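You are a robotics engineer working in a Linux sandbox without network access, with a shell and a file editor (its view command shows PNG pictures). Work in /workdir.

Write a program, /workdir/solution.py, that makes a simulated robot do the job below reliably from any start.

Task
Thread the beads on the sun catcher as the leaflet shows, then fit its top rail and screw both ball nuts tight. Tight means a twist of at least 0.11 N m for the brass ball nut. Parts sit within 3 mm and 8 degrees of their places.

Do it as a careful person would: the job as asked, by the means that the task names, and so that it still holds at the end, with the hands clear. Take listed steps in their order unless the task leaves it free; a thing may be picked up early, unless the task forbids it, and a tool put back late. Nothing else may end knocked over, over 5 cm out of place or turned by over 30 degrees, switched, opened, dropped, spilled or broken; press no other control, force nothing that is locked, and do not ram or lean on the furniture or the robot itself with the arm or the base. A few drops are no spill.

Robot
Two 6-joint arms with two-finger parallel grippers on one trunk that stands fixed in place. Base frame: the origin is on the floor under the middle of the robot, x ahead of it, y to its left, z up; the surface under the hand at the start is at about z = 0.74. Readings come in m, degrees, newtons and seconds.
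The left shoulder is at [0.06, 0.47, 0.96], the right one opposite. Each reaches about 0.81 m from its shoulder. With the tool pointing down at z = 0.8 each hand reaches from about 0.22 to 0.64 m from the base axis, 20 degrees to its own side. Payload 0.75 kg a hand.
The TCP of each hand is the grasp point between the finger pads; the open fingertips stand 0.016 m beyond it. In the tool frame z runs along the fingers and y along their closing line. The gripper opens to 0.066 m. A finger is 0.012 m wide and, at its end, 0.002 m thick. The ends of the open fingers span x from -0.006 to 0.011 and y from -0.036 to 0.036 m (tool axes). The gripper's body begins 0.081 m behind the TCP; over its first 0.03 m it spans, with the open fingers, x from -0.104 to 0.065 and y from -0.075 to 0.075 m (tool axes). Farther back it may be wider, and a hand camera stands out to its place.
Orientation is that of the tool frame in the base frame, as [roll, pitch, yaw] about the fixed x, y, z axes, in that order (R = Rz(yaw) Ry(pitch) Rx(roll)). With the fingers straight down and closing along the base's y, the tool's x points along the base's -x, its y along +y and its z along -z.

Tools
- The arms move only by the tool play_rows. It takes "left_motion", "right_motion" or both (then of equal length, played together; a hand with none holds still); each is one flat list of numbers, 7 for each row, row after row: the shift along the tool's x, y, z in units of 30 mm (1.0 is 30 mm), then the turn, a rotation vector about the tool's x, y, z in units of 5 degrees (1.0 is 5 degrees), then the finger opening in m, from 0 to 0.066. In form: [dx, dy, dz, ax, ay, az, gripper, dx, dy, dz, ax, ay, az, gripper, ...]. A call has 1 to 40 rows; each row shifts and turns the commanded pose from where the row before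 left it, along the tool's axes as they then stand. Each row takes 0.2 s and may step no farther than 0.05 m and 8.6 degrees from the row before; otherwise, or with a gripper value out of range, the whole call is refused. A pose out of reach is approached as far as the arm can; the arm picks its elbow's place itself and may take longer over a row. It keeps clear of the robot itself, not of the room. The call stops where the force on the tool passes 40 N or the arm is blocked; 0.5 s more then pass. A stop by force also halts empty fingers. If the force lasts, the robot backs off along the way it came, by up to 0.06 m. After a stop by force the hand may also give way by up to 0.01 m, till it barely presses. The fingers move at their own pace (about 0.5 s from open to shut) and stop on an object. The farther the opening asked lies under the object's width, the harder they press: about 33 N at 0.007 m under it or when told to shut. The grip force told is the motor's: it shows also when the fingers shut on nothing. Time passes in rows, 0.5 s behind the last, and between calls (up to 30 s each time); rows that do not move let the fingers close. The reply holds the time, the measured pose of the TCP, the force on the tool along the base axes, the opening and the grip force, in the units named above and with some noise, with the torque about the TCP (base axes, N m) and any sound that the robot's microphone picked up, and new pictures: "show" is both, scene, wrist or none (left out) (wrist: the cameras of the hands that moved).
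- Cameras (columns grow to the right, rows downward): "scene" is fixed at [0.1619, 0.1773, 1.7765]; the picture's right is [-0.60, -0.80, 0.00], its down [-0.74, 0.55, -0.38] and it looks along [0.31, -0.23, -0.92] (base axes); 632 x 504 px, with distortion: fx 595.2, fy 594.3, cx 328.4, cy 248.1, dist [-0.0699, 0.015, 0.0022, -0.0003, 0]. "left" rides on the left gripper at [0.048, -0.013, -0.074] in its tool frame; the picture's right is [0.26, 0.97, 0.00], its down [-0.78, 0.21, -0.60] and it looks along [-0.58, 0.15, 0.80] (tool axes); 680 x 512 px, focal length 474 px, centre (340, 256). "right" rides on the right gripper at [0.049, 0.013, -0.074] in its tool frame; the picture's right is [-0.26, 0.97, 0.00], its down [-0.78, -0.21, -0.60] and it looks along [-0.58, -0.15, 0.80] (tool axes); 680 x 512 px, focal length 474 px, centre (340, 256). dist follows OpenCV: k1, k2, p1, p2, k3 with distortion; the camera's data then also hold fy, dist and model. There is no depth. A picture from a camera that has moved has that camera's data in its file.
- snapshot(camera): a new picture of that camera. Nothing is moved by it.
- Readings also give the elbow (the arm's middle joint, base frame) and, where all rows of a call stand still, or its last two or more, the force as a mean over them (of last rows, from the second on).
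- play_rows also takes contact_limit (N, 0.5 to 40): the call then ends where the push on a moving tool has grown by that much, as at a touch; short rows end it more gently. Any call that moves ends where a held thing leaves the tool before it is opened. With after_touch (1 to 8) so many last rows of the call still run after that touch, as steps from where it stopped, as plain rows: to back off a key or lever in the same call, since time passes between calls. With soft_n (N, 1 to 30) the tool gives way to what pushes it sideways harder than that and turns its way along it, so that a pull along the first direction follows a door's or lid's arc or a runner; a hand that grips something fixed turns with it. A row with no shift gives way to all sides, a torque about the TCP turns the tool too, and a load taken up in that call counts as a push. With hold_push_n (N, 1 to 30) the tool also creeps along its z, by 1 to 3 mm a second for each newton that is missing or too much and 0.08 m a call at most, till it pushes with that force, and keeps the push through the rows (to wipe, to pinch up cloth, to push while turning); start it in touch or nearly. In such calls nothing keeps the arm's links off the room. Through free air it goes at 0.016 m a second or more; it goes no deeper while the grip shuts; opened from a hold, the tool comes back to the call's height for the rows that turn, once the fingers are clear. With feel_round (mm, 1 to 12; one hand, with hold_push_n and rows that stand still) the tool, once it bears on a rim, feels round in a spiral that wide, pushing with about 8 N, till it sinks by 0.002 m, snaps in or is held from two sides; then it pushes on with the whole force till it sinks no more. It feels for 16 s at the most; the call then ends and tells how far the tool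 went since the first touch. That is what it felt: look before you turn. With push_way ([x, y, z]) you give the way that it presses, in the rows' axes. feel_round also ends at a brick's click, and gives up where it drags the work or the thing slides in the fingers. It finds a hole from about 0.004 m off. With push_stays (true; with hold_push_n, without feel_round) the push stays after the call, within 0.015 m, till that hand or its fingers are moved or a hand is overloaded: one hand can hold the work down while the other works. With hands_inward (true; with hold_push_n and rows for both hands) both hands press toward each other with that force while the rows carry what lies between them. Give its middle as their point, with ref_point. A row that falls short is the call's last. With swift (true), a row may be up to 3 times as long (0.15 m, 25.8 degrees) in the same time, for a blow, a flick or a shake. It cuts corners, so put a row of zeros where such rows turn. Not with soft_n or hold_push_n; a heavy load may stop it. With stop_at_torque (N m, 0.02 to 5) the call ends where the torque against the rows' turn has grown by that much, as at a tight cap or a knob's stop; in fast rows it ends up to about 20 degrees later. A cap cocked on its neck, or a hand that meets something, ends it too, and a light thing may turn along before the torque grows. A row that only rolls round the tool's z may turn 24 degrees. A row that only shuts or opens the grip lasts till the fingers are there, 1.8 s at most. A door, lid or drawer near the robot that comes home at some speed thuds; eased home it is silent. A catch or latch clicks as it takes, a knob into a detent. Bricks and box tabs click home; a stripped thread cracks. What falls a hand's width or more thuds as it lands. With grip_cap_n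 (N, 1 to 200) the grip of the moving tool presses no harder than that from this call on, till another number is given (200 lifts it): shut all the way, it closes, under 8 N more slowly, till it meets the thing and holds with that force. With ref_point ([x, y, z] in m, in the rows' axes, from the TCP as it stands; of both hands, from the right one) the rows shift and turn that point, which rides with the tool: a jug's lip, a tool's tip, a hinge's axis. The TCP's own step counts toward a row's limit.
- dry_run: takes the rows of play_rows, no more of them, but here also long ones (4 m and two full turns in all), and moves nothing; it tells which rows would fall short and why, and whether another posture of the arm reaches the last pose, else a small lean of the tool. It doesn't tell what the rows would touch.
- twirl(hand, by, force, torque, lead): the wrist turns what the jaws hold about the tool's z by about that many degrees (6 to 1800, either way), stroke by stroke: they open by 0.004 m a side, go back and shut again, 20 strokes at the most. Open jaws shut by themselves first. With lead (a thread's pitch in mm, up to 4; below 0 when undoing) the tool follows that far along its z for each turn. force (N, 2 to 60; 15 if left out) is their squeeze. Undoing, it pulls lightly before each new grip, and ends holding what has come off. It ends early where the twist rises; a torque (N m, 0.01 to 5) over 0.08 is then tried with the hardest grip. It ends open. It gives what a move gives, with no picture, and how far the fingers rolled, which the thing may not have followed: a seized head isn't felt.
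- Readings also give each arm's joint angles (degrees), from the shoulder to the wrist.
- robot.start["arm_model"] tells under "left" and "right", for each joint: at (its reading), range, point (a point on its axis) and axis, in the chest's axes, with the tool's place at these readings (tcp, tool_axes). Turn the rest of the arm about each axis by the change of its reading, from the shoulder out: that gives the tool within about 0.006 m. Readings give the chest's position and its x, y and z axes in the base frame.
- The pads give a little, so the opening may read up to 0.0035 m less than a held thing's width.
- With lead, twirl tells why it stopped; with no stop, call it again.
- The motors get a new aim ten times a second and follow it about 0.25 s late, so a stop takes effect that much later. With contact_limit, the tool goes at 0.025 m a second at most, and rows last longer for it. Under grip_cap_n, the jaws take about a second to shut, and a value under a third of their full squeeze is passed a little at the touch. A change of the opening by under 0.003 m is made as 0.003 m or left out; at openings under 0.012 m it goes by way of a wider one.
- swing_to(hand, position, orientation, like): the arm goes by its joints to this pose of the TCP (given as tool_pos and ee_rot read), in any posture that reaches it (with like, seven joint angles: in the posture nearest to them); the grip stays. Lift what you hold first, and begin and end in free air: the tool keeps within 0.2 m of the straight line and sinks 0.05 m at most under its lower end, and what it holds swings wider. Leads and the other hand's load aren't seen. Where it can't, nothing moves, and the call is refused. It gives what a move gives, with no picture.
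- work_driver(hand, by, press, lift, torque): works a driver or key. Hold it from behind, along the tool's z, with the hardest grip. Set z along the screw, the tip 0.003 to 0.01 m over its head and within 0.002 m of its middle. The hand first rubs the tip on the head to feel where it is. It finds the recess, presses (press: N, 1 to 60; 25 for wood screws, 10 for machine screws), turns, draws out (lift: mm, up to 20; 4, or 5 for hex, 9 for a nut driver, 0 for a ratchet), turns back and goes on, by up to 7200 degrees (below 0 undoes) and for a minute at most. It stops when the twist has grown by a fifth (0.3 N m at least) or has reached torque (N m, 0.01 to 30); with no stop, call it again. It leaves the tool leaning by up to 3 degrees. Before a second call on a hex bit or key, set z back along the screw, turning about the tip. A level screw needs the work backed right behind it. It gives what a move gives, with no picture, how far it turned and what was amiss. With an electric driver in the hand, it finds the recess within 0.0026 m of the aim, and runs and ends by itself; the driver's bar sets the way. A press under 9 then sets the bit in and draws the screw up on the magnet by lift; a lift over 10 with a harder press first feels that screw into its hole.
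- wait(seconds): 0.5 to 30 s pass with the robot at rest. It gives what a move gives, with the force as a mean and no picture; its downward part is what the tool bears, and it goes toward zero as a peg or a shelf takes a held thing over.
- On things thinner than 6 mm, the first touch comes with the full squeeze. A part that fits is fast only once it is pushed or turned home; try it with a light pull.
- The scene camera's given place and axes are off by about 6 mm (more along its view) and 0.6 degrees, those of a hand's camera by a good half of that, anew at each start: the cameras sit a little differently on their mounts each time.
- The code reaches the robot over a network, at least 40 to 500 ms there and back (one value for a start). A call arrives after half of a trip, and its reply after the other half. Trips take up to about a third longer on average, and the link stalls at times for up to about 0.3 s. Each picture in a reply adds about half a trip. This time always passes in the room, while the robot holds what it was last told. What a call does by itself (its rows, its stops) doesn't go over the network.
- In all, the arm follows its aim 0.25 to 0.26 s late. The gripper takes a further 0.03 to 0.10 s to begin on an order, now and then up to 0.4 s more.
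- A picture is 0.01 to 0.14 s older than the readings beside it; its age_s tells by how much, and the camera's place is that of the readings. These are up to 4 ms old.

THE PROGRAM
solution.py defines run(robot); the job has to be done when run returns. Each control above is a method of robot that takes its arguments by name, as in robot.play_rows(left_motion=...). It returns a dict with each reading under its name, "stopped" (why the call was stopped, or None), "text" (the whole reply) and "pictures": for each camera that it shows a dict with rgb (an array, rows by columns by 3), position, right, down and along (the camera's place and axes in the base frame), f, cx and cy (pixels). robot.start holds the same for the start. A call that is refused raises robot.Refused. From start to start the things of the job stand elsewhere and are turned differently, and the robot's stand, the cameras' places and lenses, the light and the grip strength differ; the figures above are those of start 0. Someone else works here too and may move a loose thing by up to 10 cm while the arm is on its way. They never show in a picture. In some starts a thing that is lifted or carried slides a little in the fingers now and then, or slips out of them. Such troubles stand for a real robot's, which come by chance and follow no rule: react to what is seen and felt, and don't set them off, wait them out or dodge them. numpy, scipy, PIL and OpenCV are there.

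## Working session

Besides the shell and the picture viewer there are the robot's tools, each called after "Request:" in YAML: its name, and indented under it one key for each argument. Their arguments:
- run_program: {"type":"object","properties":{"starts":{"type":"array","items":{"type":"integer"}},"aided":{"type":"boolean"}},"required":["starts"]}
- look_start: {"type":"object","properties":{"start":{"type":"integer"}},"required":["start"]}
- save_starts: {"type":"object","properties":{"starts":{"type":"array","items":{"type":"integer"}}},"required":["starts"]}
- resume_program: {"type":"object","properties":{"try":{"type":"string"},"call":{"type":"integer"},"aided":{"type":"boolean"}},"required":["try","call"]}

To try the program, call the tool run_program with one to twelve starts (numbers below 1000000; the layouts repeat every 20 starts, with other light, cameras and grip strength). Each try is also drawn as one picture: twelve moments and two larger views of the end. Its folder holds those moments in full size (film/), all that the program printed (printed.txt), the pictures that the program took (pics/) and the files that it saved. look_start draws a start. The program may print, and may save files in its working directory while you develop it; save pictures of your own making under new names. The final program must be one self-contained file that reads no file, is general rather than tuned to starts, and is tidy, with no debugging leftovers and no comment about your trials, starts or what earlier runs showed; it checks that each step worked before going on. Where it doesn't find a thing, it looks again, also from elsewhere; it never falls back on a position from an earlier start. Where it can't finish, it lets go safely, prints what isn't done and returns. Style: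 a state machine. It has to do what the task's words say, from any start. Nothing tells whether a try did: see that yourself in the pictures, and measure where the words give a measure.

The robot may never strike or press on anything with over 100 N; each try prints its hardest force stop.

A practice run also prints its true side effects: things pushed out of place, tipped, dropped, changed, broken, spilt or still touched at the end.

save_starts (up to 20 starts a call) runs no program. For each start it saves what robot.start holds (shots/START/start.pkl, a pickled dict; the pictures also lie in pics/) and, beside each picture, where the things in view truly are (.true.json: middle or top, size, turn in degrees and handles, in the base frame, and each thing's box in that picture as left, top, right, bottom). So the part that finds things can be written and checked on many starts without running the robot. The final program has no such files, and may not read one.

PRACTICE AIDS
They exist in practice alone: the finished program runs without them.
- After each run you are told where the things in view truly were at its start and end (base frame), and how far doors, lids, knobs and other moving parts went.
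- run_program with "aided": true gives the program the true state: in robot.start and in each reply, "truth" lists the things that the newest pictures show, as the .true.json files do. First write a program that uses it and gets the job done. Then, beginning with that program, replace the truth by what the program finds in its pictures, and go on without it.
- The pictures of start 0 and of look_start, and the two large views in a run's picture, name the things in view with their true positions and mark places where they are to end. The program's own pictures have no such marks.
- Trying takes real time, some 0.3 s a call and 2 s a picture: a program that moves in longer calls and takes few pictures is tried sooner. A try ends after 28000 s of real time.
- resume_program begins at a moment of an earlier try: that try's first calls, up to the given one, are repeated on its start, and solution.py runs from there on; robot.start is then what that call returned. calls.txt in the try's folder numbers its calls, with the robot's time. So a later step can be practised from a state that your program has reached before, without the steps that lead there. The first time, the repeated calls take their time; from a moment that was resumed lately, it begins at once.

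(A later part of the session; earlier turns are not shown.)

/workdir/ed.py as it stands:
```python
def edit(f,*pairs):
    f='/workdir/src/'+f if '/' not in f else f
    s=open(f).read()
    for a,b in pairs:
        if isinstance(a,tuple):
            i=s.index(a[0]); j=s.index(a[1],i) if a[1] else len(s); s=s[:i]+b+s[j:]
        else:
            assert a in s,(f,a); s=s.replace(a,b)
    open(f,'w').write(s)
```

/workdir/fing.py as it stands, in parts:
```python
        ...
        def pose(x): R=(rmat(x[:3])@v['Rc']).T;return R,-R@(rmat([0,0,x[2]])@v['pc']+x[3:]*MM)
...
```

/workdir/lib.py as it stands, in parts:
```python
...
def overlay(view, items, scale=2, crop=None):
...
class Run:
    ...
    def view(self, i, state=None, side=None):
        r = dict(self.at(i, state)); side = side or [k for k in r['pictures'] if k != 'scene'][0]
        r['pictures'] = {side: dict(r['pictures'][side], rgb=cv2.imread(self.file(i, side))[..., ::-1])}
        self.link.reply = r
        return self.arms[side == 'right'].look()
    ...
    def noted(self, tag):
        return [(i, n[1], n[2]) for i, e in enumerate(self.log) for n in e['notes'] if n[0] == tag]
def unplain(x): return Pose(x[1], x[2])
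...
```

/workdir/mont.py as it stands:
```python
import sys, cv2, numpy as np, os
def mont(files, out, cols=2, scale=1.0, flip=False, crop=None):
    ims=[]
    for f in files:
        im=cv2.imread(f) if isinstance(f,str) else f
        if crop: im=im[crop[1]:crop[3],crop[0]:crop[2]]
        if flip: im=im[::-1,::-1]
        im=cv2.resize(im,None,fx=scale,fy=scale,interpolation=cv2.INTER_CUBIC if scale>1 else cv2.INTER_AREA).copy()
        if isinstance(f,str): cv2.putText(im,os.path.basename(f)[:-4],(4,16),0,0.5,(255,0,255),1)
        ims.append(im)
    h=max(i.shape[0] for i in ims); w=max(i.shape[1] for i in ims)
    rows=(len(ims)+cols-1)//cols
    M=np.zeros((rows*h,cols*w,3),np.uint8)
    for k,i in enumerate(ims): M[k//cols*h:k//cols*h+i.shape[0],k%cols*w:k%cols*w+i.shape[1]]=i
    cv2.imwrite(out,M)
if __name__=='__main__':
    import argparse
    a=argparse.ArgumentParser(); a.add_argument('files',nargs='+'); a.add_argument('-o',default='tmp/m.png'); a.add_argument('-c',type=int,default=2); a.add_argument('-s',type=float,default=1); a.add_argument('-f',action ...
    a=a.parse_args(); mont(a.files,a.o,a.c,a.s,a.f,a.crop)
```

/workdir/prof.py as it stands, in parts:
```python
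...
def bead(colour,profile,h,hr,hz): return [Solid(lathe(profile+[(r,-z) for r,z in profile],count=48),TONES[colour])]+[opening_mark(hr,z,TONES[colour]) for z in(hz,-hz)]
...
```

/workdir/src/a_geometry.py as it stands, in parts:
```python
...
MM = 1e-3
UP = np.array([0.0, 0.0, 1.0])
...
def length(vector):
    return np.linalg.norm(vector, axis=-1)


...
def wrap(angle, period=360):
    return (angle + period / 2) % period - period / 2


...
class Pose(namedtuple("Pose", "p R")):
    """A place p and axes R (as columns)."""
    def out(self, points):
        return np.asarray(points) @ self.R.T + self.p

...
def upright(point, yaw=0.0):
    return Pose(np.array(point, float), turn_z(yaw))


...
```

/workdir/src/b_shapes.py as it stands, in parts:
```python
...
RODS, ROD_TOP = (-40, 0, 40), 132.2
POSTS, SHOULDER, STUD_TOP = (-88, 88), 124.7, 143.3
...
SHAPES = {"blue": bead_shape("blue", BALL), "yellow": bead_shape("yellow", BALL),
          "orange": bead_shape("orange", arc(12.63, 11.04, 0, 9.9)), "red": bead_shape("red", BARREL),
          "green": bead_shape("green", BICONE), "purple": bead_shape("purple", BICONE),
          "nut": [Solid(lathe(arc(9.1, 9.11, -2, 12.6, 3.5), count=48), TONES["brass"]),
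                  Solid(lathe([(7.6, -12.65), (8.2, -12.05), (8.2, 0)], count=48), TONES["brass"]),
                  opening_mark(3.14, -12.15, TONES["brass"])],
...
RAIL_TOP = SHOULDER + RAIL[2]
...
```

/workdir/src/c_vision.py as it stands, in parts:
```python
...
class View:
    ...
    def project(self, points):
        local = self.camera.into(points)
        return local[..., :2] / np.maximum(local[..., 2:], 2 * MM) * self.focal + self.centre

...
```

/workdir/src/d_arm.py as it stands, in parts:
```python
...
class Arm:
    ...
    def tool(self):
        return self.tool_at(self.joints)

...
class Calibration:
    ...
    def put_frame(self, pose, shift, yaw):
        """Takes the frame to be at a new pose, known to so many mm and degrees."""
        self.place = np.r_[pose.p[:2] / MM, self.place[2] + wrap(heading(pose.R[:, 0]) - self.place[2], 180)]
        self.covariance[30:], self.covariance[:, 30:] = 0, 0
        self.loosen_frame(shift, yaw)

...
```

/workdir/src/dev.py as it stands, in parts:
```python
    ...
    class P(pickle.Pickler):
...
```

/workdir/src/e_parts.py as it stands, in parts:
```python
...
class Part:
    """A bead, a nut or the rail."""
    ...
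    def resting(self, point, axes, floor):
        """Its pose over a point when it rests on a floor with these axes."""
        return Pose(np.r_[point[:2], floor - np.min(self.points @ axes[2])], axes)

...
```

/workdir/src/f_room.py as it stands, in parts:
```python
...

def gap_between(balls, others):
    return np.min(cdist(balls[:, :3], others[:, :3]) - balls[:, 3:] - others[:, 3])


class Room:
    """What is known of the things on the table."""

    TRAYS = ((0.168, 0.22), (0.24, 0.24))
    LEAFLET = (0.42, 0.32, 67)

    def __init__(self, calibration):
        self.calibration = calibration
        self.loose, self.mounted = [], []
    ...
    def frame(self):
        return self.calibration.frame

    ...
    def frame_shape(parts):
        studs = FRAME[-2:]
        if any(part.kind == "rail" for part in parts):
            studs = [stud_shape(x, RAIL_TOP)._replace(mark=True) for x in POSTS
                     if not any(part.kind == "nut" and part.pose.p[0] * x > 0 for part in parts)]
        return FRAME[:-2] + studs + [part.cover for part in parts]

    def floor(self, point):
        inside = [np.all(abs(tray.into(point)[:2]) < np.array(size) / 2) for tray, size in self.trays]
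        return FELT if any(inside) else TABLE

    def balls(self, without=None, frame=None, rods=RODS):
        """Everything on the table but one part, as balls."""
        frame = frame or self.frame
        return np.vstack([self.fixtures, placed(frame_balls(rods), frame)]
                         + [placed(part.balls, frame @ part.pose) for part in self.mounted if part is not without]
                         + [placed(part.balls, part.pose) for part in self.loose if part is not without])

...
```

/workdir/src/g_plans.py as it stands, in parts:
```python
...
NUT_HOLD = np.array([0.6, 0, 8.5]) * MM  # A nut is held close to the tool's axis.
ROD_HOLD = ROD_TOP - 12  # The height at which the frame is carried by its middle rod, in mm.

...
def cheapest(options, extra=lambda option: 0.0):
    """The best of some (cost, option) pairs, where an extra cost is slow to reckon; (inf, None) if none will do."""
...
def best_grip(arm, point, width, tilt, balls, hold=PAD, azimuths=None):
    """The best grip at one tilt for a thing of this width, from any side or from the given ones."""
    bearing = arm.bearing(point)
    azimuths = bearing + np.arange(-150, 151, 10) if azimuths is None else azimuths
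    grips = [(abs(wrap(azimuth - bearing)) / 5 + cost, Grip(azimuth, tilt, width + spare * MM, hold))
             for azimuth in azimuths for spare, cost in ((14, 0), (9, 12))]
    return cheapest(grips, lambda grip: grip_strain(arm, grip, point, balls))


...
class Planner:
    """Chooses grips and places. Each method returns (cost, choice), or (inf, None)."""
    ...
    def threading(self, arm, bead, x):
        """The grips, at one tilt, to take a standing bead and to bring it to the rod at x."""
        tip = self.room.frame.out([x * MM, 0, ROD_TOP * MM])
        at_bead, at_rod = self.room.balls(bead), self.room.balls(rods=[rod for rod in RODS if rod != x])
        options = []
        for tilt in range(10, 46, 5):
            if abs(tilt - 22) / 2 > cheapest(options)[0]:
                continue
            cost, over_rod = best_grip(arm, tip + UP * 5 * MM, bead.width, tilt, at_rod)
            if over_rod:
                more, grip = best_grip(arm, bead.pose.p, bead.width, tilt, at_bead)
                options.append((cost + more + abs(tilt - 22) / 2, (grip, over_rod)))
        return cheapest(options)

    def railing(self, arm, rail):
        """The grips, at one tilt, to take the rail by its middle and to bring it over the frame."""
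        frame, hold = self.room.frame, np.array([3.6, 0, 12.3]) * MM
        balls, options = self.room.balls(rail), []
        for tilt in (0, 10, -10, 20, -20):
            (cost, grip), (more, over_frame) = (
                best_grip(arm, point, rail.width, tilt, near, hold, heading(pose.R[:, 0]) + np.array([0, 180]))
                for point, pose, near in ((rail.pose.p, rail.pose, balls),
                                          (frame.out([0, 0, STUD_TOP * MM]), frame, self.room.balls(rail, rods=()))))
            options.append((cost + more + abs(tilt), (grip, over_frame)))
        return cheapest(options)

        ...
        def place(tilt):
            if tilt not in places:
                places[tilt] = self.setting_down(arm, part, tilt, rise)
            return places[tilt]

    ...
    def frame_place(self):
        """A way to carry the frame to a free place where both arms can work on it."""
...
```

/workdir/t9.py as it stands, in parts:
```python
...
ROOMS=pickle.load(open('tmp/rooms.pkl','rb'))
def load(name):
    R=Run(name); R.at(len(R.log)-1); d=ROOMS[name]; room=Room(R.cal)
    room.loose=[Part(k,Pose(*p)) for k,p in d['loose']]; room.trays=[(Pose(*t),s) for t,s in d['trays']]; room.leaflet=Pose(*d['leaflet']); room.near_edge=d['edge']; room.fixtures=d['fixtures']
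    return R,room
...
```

```bash
cd /workdir && cat > t13.py <<'EOF'
from lib import *
R=Run('020_start0')
ims=[]
for i,w,d in R.noted('held'):
    if i in (89,90,95,100,102,139,194,203):
        v=R.view(i); pose=unplain(d['pose'])
        ims.append(overlay(v,[(SHAPES[d['kind']],pose)],3,(v.project(pose.p),80)))
        T=[t for t in R.log[i]['reply']['truth'] if 'bead' in t['name']]
        t=min(T,key=lambda t:length(np.array(t['centre'])-pose.p))
        print(i,t['centre'],t['tilt'],t['foot_top_z'], pose.p*1000, (pose.p-t['centre'])*1000@v.tool.R)
cv2.imwrite('tmp/a.png',np.vstack([np.hstack(ims[:4]),np.hstack(ims[4:8])]))
EOF
python t13.py
```

```text
89 [0.452, 0.33, 0.774] 2 [0.764, 0.785] [449.52 331.83 775.2 ] [ 2.09 -1.23 -2.26]
90 [0.334, -0.074, 0.947] 1 [0.936, 0.957] [330.83 -71.5  946.88] [ 3.32 -1.72 -1.53]
95 [0.344, -0.097, 0.883] 1 [0.873, 0.893] [341.97 -93.78 883.13] [ 3.34 -0.38 -1.78]
100 [0.345, -0.097, 0.884] 3 [0.873, 0.895] [342.83 -94.06 883.56] [ 3.42 -0.62 -1.21]
102 [0.346, -0.099, 0.884] 4 [0.873, 0.895] [343.54 -96.14 883.26] [ 3.59 -0.92 -1.01]
139 [0.344, -0.095, 0.883] 1 [0.873, 0.893] [341.85 -92.89 882.31] [ 2.88 -0.99 -0.51]
194 [0.344, -0.096, 0.882] 1 [0.872, 0.893] [342.14 -93.35 881.88] [ 2.94 -0.49 -1.29]
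203 [0.343, -0.093, 0.884] 3 [0.873, 0.895] [339.66 -89.74 883.9 ] [ 3.98 -1.51 -1.9 ]
```

View /workdir/tmp/a.png

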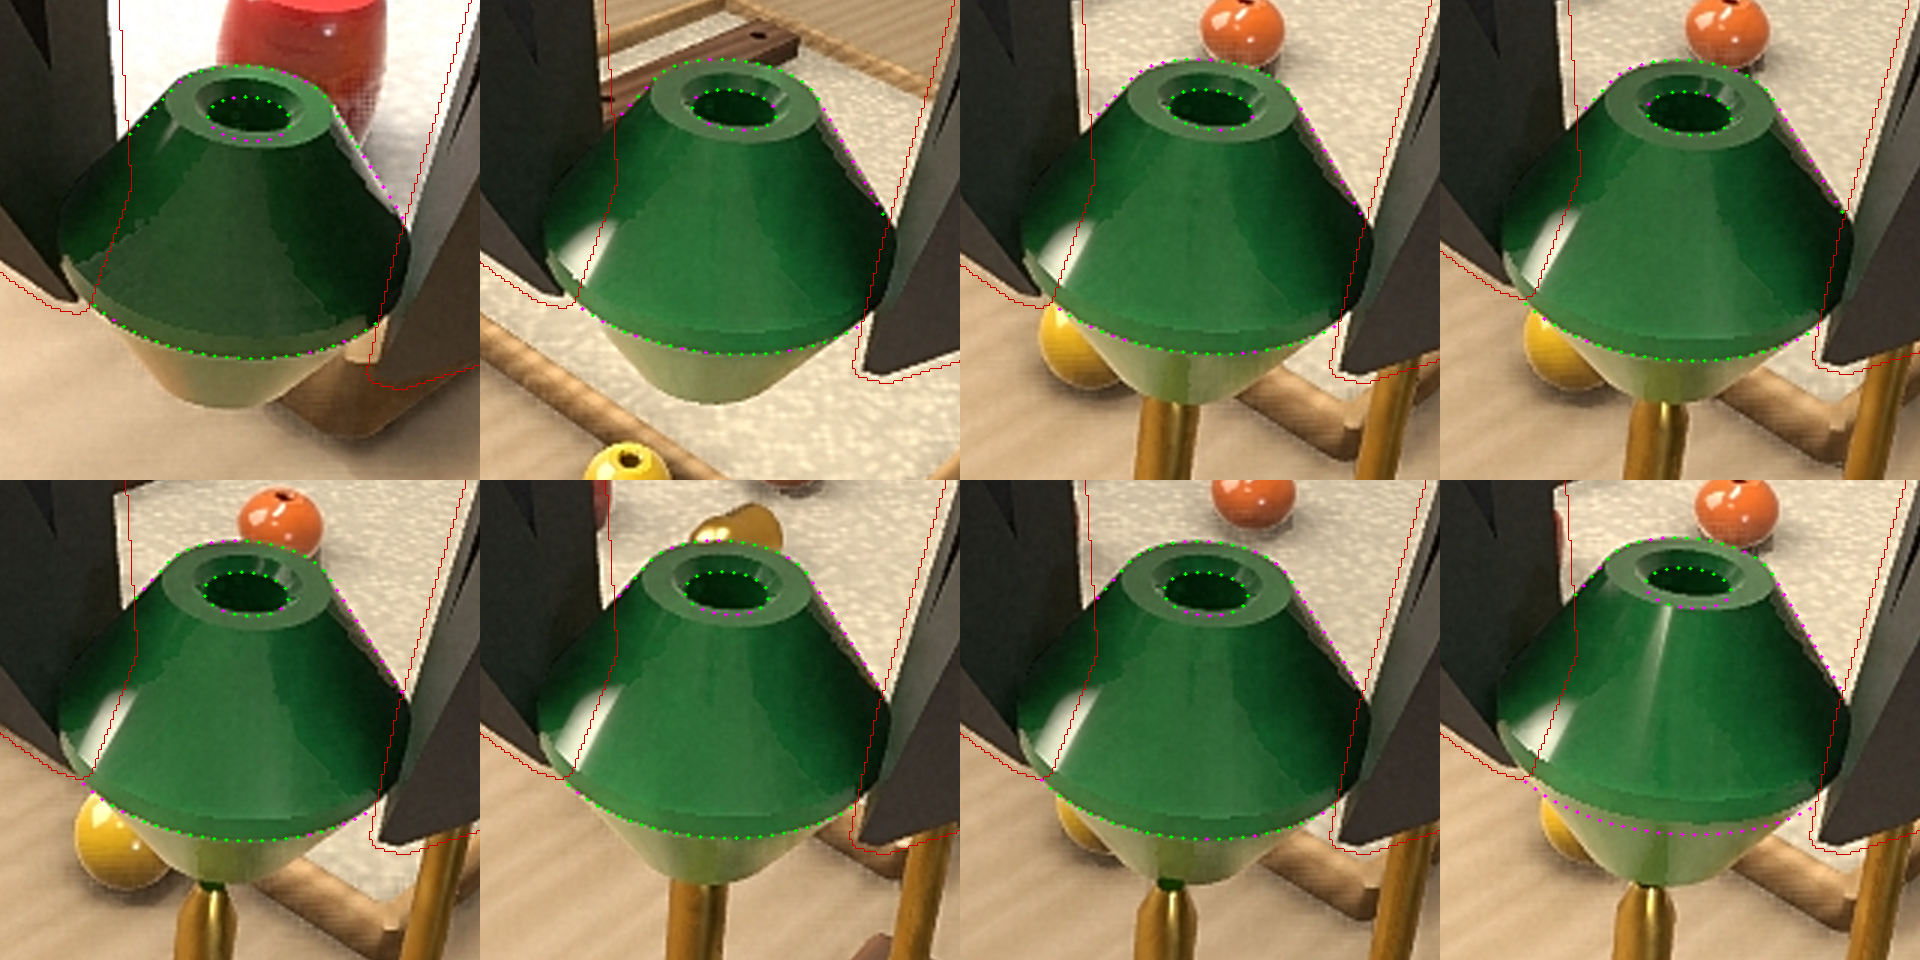

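```bash
cd /workdir
cat > t13.py <<'EOF'
from lib import *
R=Run('020_start0')
print(R.log[0]['reply']['arm_model']['left']['range'])
ims=[]
H={i:d for i,w,d in R.noted('held')}
F={i:d for i,w,d in R.noted('frame')}
rail=Part('rail',upright([0,0,(RAIL_TOP-5)*MM]))
for i in (340,425,430,467):
    v=R.view(i); 
    ims.append(overlay(v,[(SHAPES[H[i]['kind']],unplain(H[i]['pose'])),(Room.frame_shape([rail] if i>400 else []),unplain(F[i]['pose']))],1))
cv2.imwrite('tmp/a.png',np.vstack([np.hstack(ims[:2]),np.hstack(ims[2:4])]))
EOF
python t13.py; cat t10.py t9.py
```

```text
[[-175.0, 175.0], [-104.0, 70.0], [0.0, 0.0], [2.0, 178.0], [-175.0, 175.0], [-105.0, 126.0], [-175.0, 175.0]]
from t9 import *
for name in ROOMS:
    R,room=load(name); P=Planner(room,R.arms)
    for p in room.loose: p.pose=p.resting(p.pose.p,p.pose.R,room.floor(p.pose.p))
    t0=time.time(); c,k=P.frame_place(); t1=time.time()-t0
    if not k: print(name,'NO PLACE'); continue
    now=P.reach_cost(room.frame.p,heading(room.frame.R[:,0]))[0]+P.crowding(room.frame)
    was=R.cal.place.copy(); R.cal.put_frame(k.goal,1,1)
    t0=time.time()
    worst=sorted((round(min(min(P.threading(a,p,x)[0] for x in (RODS if 0 else (0,))) for a in R.arms),0),p.kind) for p in room.loose if p.kind not in('nut','rail'))[-2:]
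    t2=time.time()-t0
    room.loose=[p for p in room.loose if p.kind in('nut','rail')]
    rail=[P.railing(R.arms[1],p) for p in room.loose if p.kind=='rail'][0]
    nuts=[np.round(P.screwing(R.arms[1],p,x)[0]) for p,x in zip([p for p in room.loose if p.kind=='nut'],POSTS)]
    print(name[9:],was.round(),'->',R.cal.place.round(),k.arm.side,k.grip.tilt,k.lift,'now %.0f cost %.0f reach %.0f'%(now,c,P.reach_cost(k.goal.p,heading(k.goal.R[:,0]))[0]),'%.1fs'%t1,[(float(a),b) for a,b in worst],'%.1fs'%t2,'rail',np.round(rail[0]),rail[1] and rail[1][0].tilt,np.array(nuts))
from lib import *
ROOMS=pickle.load(open('tmp/rooms.pkl','rb'))
def load(name):
    R=Run(name); R.at(len(R.log)-1); d=ROOMS[name]; room=Room(R.cal)
    room.loose=[Part(k,Pose(*p)) for k,p in d['loose']]; room.trays=[(Pose(*t),s) for t,s in d['trays']]; room.leaflet=Pose(*d['leaflet']); room.near_edge=d['edge']; room.fixtures=d['fixtures']
    return R,room
if __name__=='__main__':
  for name in ROOMS:
    R,room=load(name); L,Rr=R.arms
    others=np.vstack([room.fixtures]+[placed(p.balls,p.pose) for p in room.loose]); others=others[others[:,2]<.79]
    best=[]
    def rr(f):
        return max(length((f.out([x*MM,0,0])-Rr.linkage.shoulder)[:2]) for x in POSTS), max(length((f.out([x*MM,0,0])-L.linkage.shoulder)[:2]) for x in RODS)
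    for x in np.arange(.24,.5,.01):
        for y in np.arange(-.2,.06,.01):
            for yaw in range(-90,90,10):
                f=upright([x,y,TABLE],yaw); a,b=rr(f)
                if a>.58 or b>.74: continue
                d=abs(f.into(others[:,:3])[:,:2])-[.11,.035]
                gap=np.min(length(np.maximum(d,0))-others[:,3])
                edge=x-abs(f.R[0,0])*.11-abs(f.R[0,1])*.035-room.near_edge
                if gap>.015 and edge>.015: best.append((max(a-.53,b-.66),x,y,yaw,a,b,gap))
    print(name[4:],'edge %.2f'%room.near_edge,'now',room.calibration.place.round(),np.round(rr(room.frame),3),'best',np.round(min(best),3) if best else None, L.linkage.shoulder)
```

View /workdir/tmp/a.png

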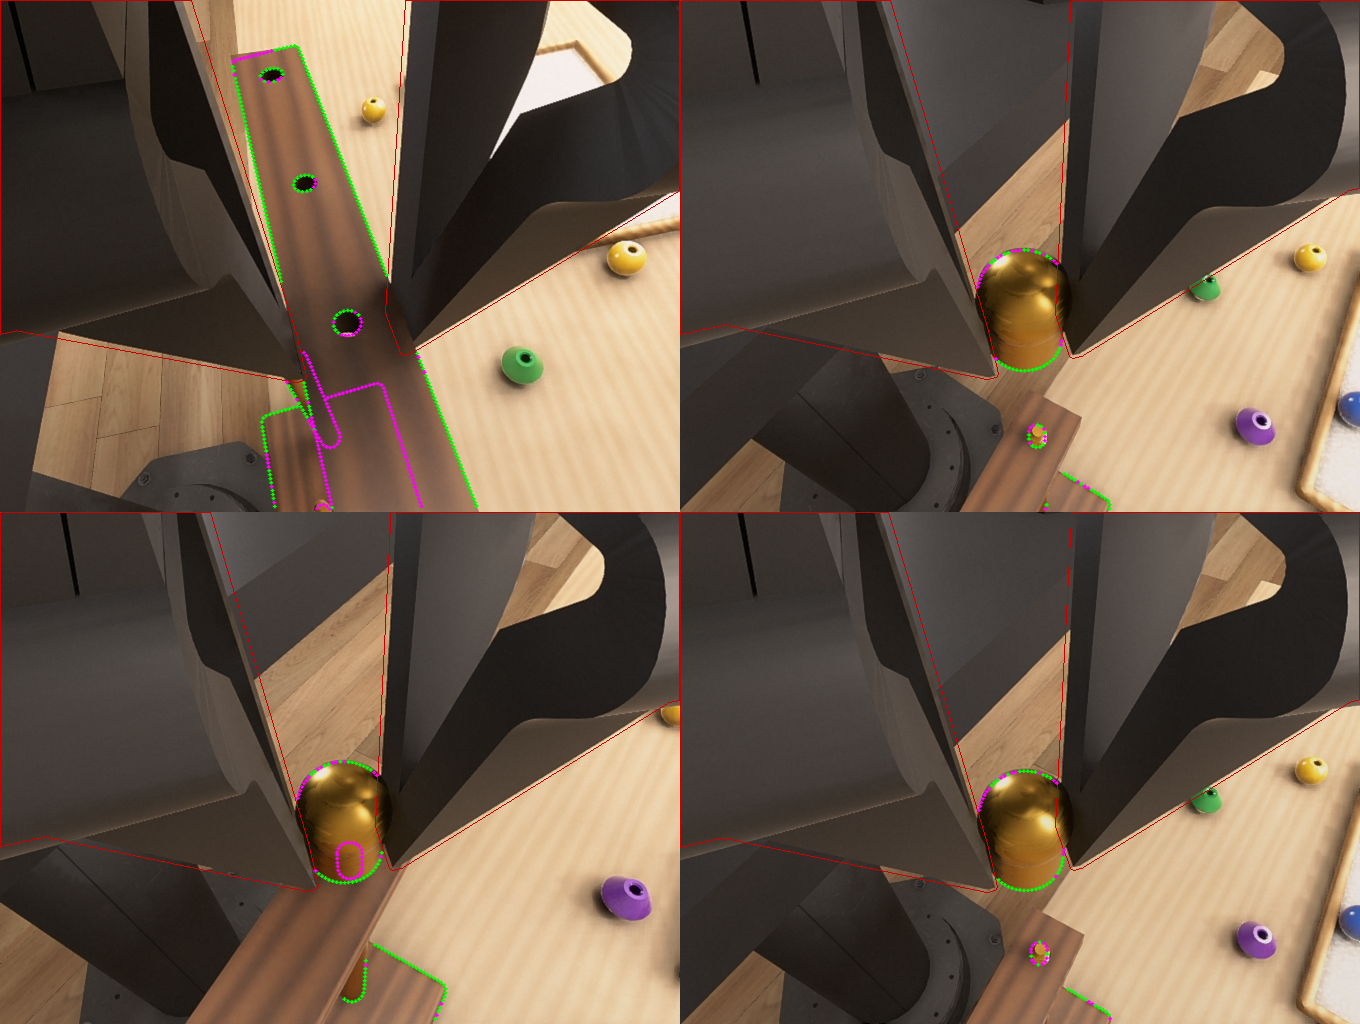

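```bash
cd /workdir && python - <<'EOF'
from ed import edit
edit('g_plans.py',
 ("""    azimuths = bearing + np.arange(-150, 151, 10) if azimuths is None else azimuths
    grips = [(abs(wrap(azimuth - bearing)) / 5 + cost,""","""    azimuths = bearing + np.arange(-160, 161, 10) if azimuths is None else azimuths
    grips = [(abs(wrap(azimuth - bearing)) / 15 + cost,"""),
 (('''        """The grips, at one tilt, to take a standing bead''','''    def railing'''),'''        """The grips, at one tilt, to take a standing bead and to bring it to the rod at x.

        The camera is unsure of a bead's distance, which does no harm where it looks straight down the hole.
        """
        tip = self.room.frame.out([x * MM, 0, ROD_TOP * MM])
        at_bead, at_rod = self.room.balls(bead), self.room.balls(rods=[rod for rod in RODS if rod != x])
        options = []
        for tilt in sorted(range(-40, 41, 5), key=lambda tilt: abs(tilt - PLUMB)):
            if 1.5 * abs(tilt - PLUMB) > cheapest(options)[0]:
                break
            cost, over_rod = best_grip(arm, tip + UP * 5 * MM, bead.width, tilt, at_rod)
            if over_rod:
                more, grip = best_grip(arm, bead.pose.p, bead.width, tilt, at_bead)
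                options.append((cost + more + 1.5 * abs(tilt - PLUMB), (grip, over_rod)))
        return cheapest(options)

'''),
 ("ROD_HOLD = ROD_TOP","PLUMB = -26  # At this tilt the camera looks straight down on what the pads hold.\nROD_HOLD = ROD_TOP"))
edit('f_room.py',(("def gap_between","class Room"),""))
EOF
cat > t14.py <<'EOF'
from t9 import *
import os
G=pickle.load(open('tmp/goals.pkl','rb')) if os.path.exists('tmp/goals.pkl') else {}
for name in ROOMS:
    R,room=load(name); P=Planner(room,R.arms)
    for p in room.loose: p.pose=p.resting(p.pose.p,p.pose.R,room.floor(p.pose.p))
    if name not in G:
        c,k=P.frame_place(); G[name]=tuple(k.goal); pickle.dump(G,open('tmp/goals.pkl','wb'))
    R.cal.put_frame(Pose(*G[name]),1,1)
    t0=time.time(); out=[]
    for n,p in enumerate(room.loose):
        if p.kind in('nut','rail'): continue
        x=RODS[n%3]
        c,g,a=min(((*P.threading(a,p,x),a.side[0]) for a in R.arms),key=lambda t:t[0])
        out.append(f"{a}{g[0].tilt}:{c:.0f}" if g else 'XXX')
    print(name[9:],R.cal.place.round(),' '.join(sorted(out)),'%.0fs'%(time.time()-t0),flush=True)
EOF
python t14.py
```

```text
0 [ 345. -100.  -88.] l-25:16 l-25:18 l-25:48 l-30:25 l-30:26 l-30:28 l-30:32 l-30:33 r-25:10 r-25:11 r-25:12 r-25:17 r-25:8 r-25:9 r-35:49 8s
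1 [380. -60. -36.] l-25:12 l-25:14 l-25:14 l-25:14 l-25:15 l-25:18 l-25:19 l-25:25 l-30:29 r-15:71 r-25:25 r-25:8 r-25:8 r-25:8 r-25:9 10s
3 [345. -65. -32.] l-25:11 l-25:12 l-25:16 l-25:16 l-25:20 l-25:20 l-25:21 l-25:26 l-25:36 r-25:12 r-25:12 r-25:12 r-25:15 r-25:6 r-25:6 11s
4 [ 295. -100.  -91.] l-25:10 l-25:13 l-25:13 l-25:15 l-25:18 l-25:22 l-25:22 l-30:23 l-35:59 r-25:11 r-25:2 r-25:2 r-25:6 r-25:8 r-25:8 7s
6 [350. -85.  91.] l-25:18 l-25:19 l-25:19 l-25:19 l-25:22 l-25:23 l-25:25 l-30:25 l-30:29 r-25:10 r-25:10 r-25:11 r-25:12 r-25:4 r-25:50 9s
7 [340. -75. -25.] l-25:10 l-25:10 l-25:11 l-25:12 l-25:18 l-25:20 l-25:21 l-25:22 l-30:62 r-25:12 r-25:14 r-25:15 r-25:30 r-25:6 r-30:24 9s
9 [380. -65. -40.] XXX l-25:13 l-25:13 l-25:17 l-25:18 l-25:19 l-25:22 l-25:25 l-30:22 l-30:30 r-25:11 r-25:12 r-25:16 r-25:8 r-25:8 10s
2 [ 325. -130.   89.] XXX l-25:17 l-25:18 l-25:21 l-30:49 l-35:41 l-35:59 r-10:49 r-25:11 r-25:13 r-25:2 r-25:22 r-25:3 r-25:4 r-25:7 7s
5 [345. -65. -32.] l-25:14 l-25:15 l-25:16 l-25:16 l-25:16 l-25:17 l-25:19 l-25:19 l-25:21 r-25:14 r-25:16 r-25:6 r-25:7 r-25:7 r-25:9 9s
8 [335. -80.  -9.] l-25:10 l-25:12 l-25:13 l-25:14 l-25:14 l-25:14 l-25:16 l-25:18 l-25:19 r-25:12 r-25:12 r-25:14 r-25:14 r-25:6 r-25:6 8s
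10 [325. -65. -16.] l-25:10 l-25:11 l-25:11 l-25:13 l-25:15 l-25:15 l-25:16 l-25:18 l-30:74 r-25:12 r-25:13 r-25:14 r-25:19 r-25:5 r-25:7 9s
11 [410. -70. -43.] l-25:11 l-25:19 l-25:23 l-25:26 l-25:26 l-25:30 l-30:34 l-30:37 l-30:50 r-25:10 r-25:10 r-25:12 r-25:13 r-25:13 r-25:16 9s
12 [305. -85.  91.] l-25:10 l-25:12 l-25:13 l-25:14 l-25:14 l-25:18 l-25:19 l-25:22 l-25:29 r-25:12 r-25:2 r-25:4 r-25:5 r-25:7 r-25:7 8s
13 [335. -50. -36.] l-25:12 l-25:14 l-25:15 l-25:15 l-25:18 l-25:21 l-25:22 l-25:38 l-25:69 r-25:14 r-25:16 r-25:32 r-25:43 r-25:7 r-25:7 12s
14 [275. -95.  92.] l-25:10 l-25:11 l-25:12 l-25:15 l-25:18 l-25:20 l-25:21 l-25:28 l-25:37 r-25:11 r-25:2 r-25:2 r-25:3 r-25:5 r-25:7 7s
15 [350. -95. -89.] l-25:20 l-25:20 l-25:21 l-25:39 l-25:50 l-30:30 l-30:32 l-30:35 l-35:60 r-25:12 r-25:12 r-25:2 r-25:5 r-25:6 r-25:7 8s
16 [ 350. -105.  -90.] l-25:12 l-25:18 l-25:23 l-25:25 l-25:25 l-25:29 l-30:26 l-35:41 r-20:16 r-25:12 r-25:13 r-25:19 r-25:3 r-25:5 r-25:7 7s
17 [345. -65. -33.] l-25:11 l-25:12 l-25:13 l-25:14 l-25:16 l-25:17 l-25:18 l-25:18 l-25:86 r-25:10 r-25:13 r-25:14 r-25:6 r-25:6 r-5:45 9s
18 [275. -95.  91.] l-25:10 l-25:14 l-25:17 l-25:17 l-25:19 l-25:19 l-25:24 l-30:85 r-25:11 r-25:2 r-25:20 r-25:3 r-25:7 r-25:8 r-25:8 8s
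```

```bash
cd /workdir && cat > t13.py <<'EOF'
from lib import *
ims=[]
rail=Part('rail',upright([0,0,(RAIL_TOP-5)*MM]))
for name,idx in (('020_start0',(425,467,499)),('020_start5',(322,393,424))):
    R=Run(name)
    F={i:d for i,w,d in R.noted('frame')}
    for i in idx:
        v=R.view(i); pose=unplain(F[i]['pose'])
        c=min([v.project(pose.out([x*MM,0,.139])) for x in POSTS],key=lambda u:length(u-[340,100]))
        ims.append(np.vstack([overlay(v,[],5,(c,30)),overlay(v,[(Room.frame_shape([rail]),pose)],5,(c,30))]))
cv2.imwrite('tmp/a.png',np.hstack(ims))
EOF
python t13.py
```

```text
(no output)
```

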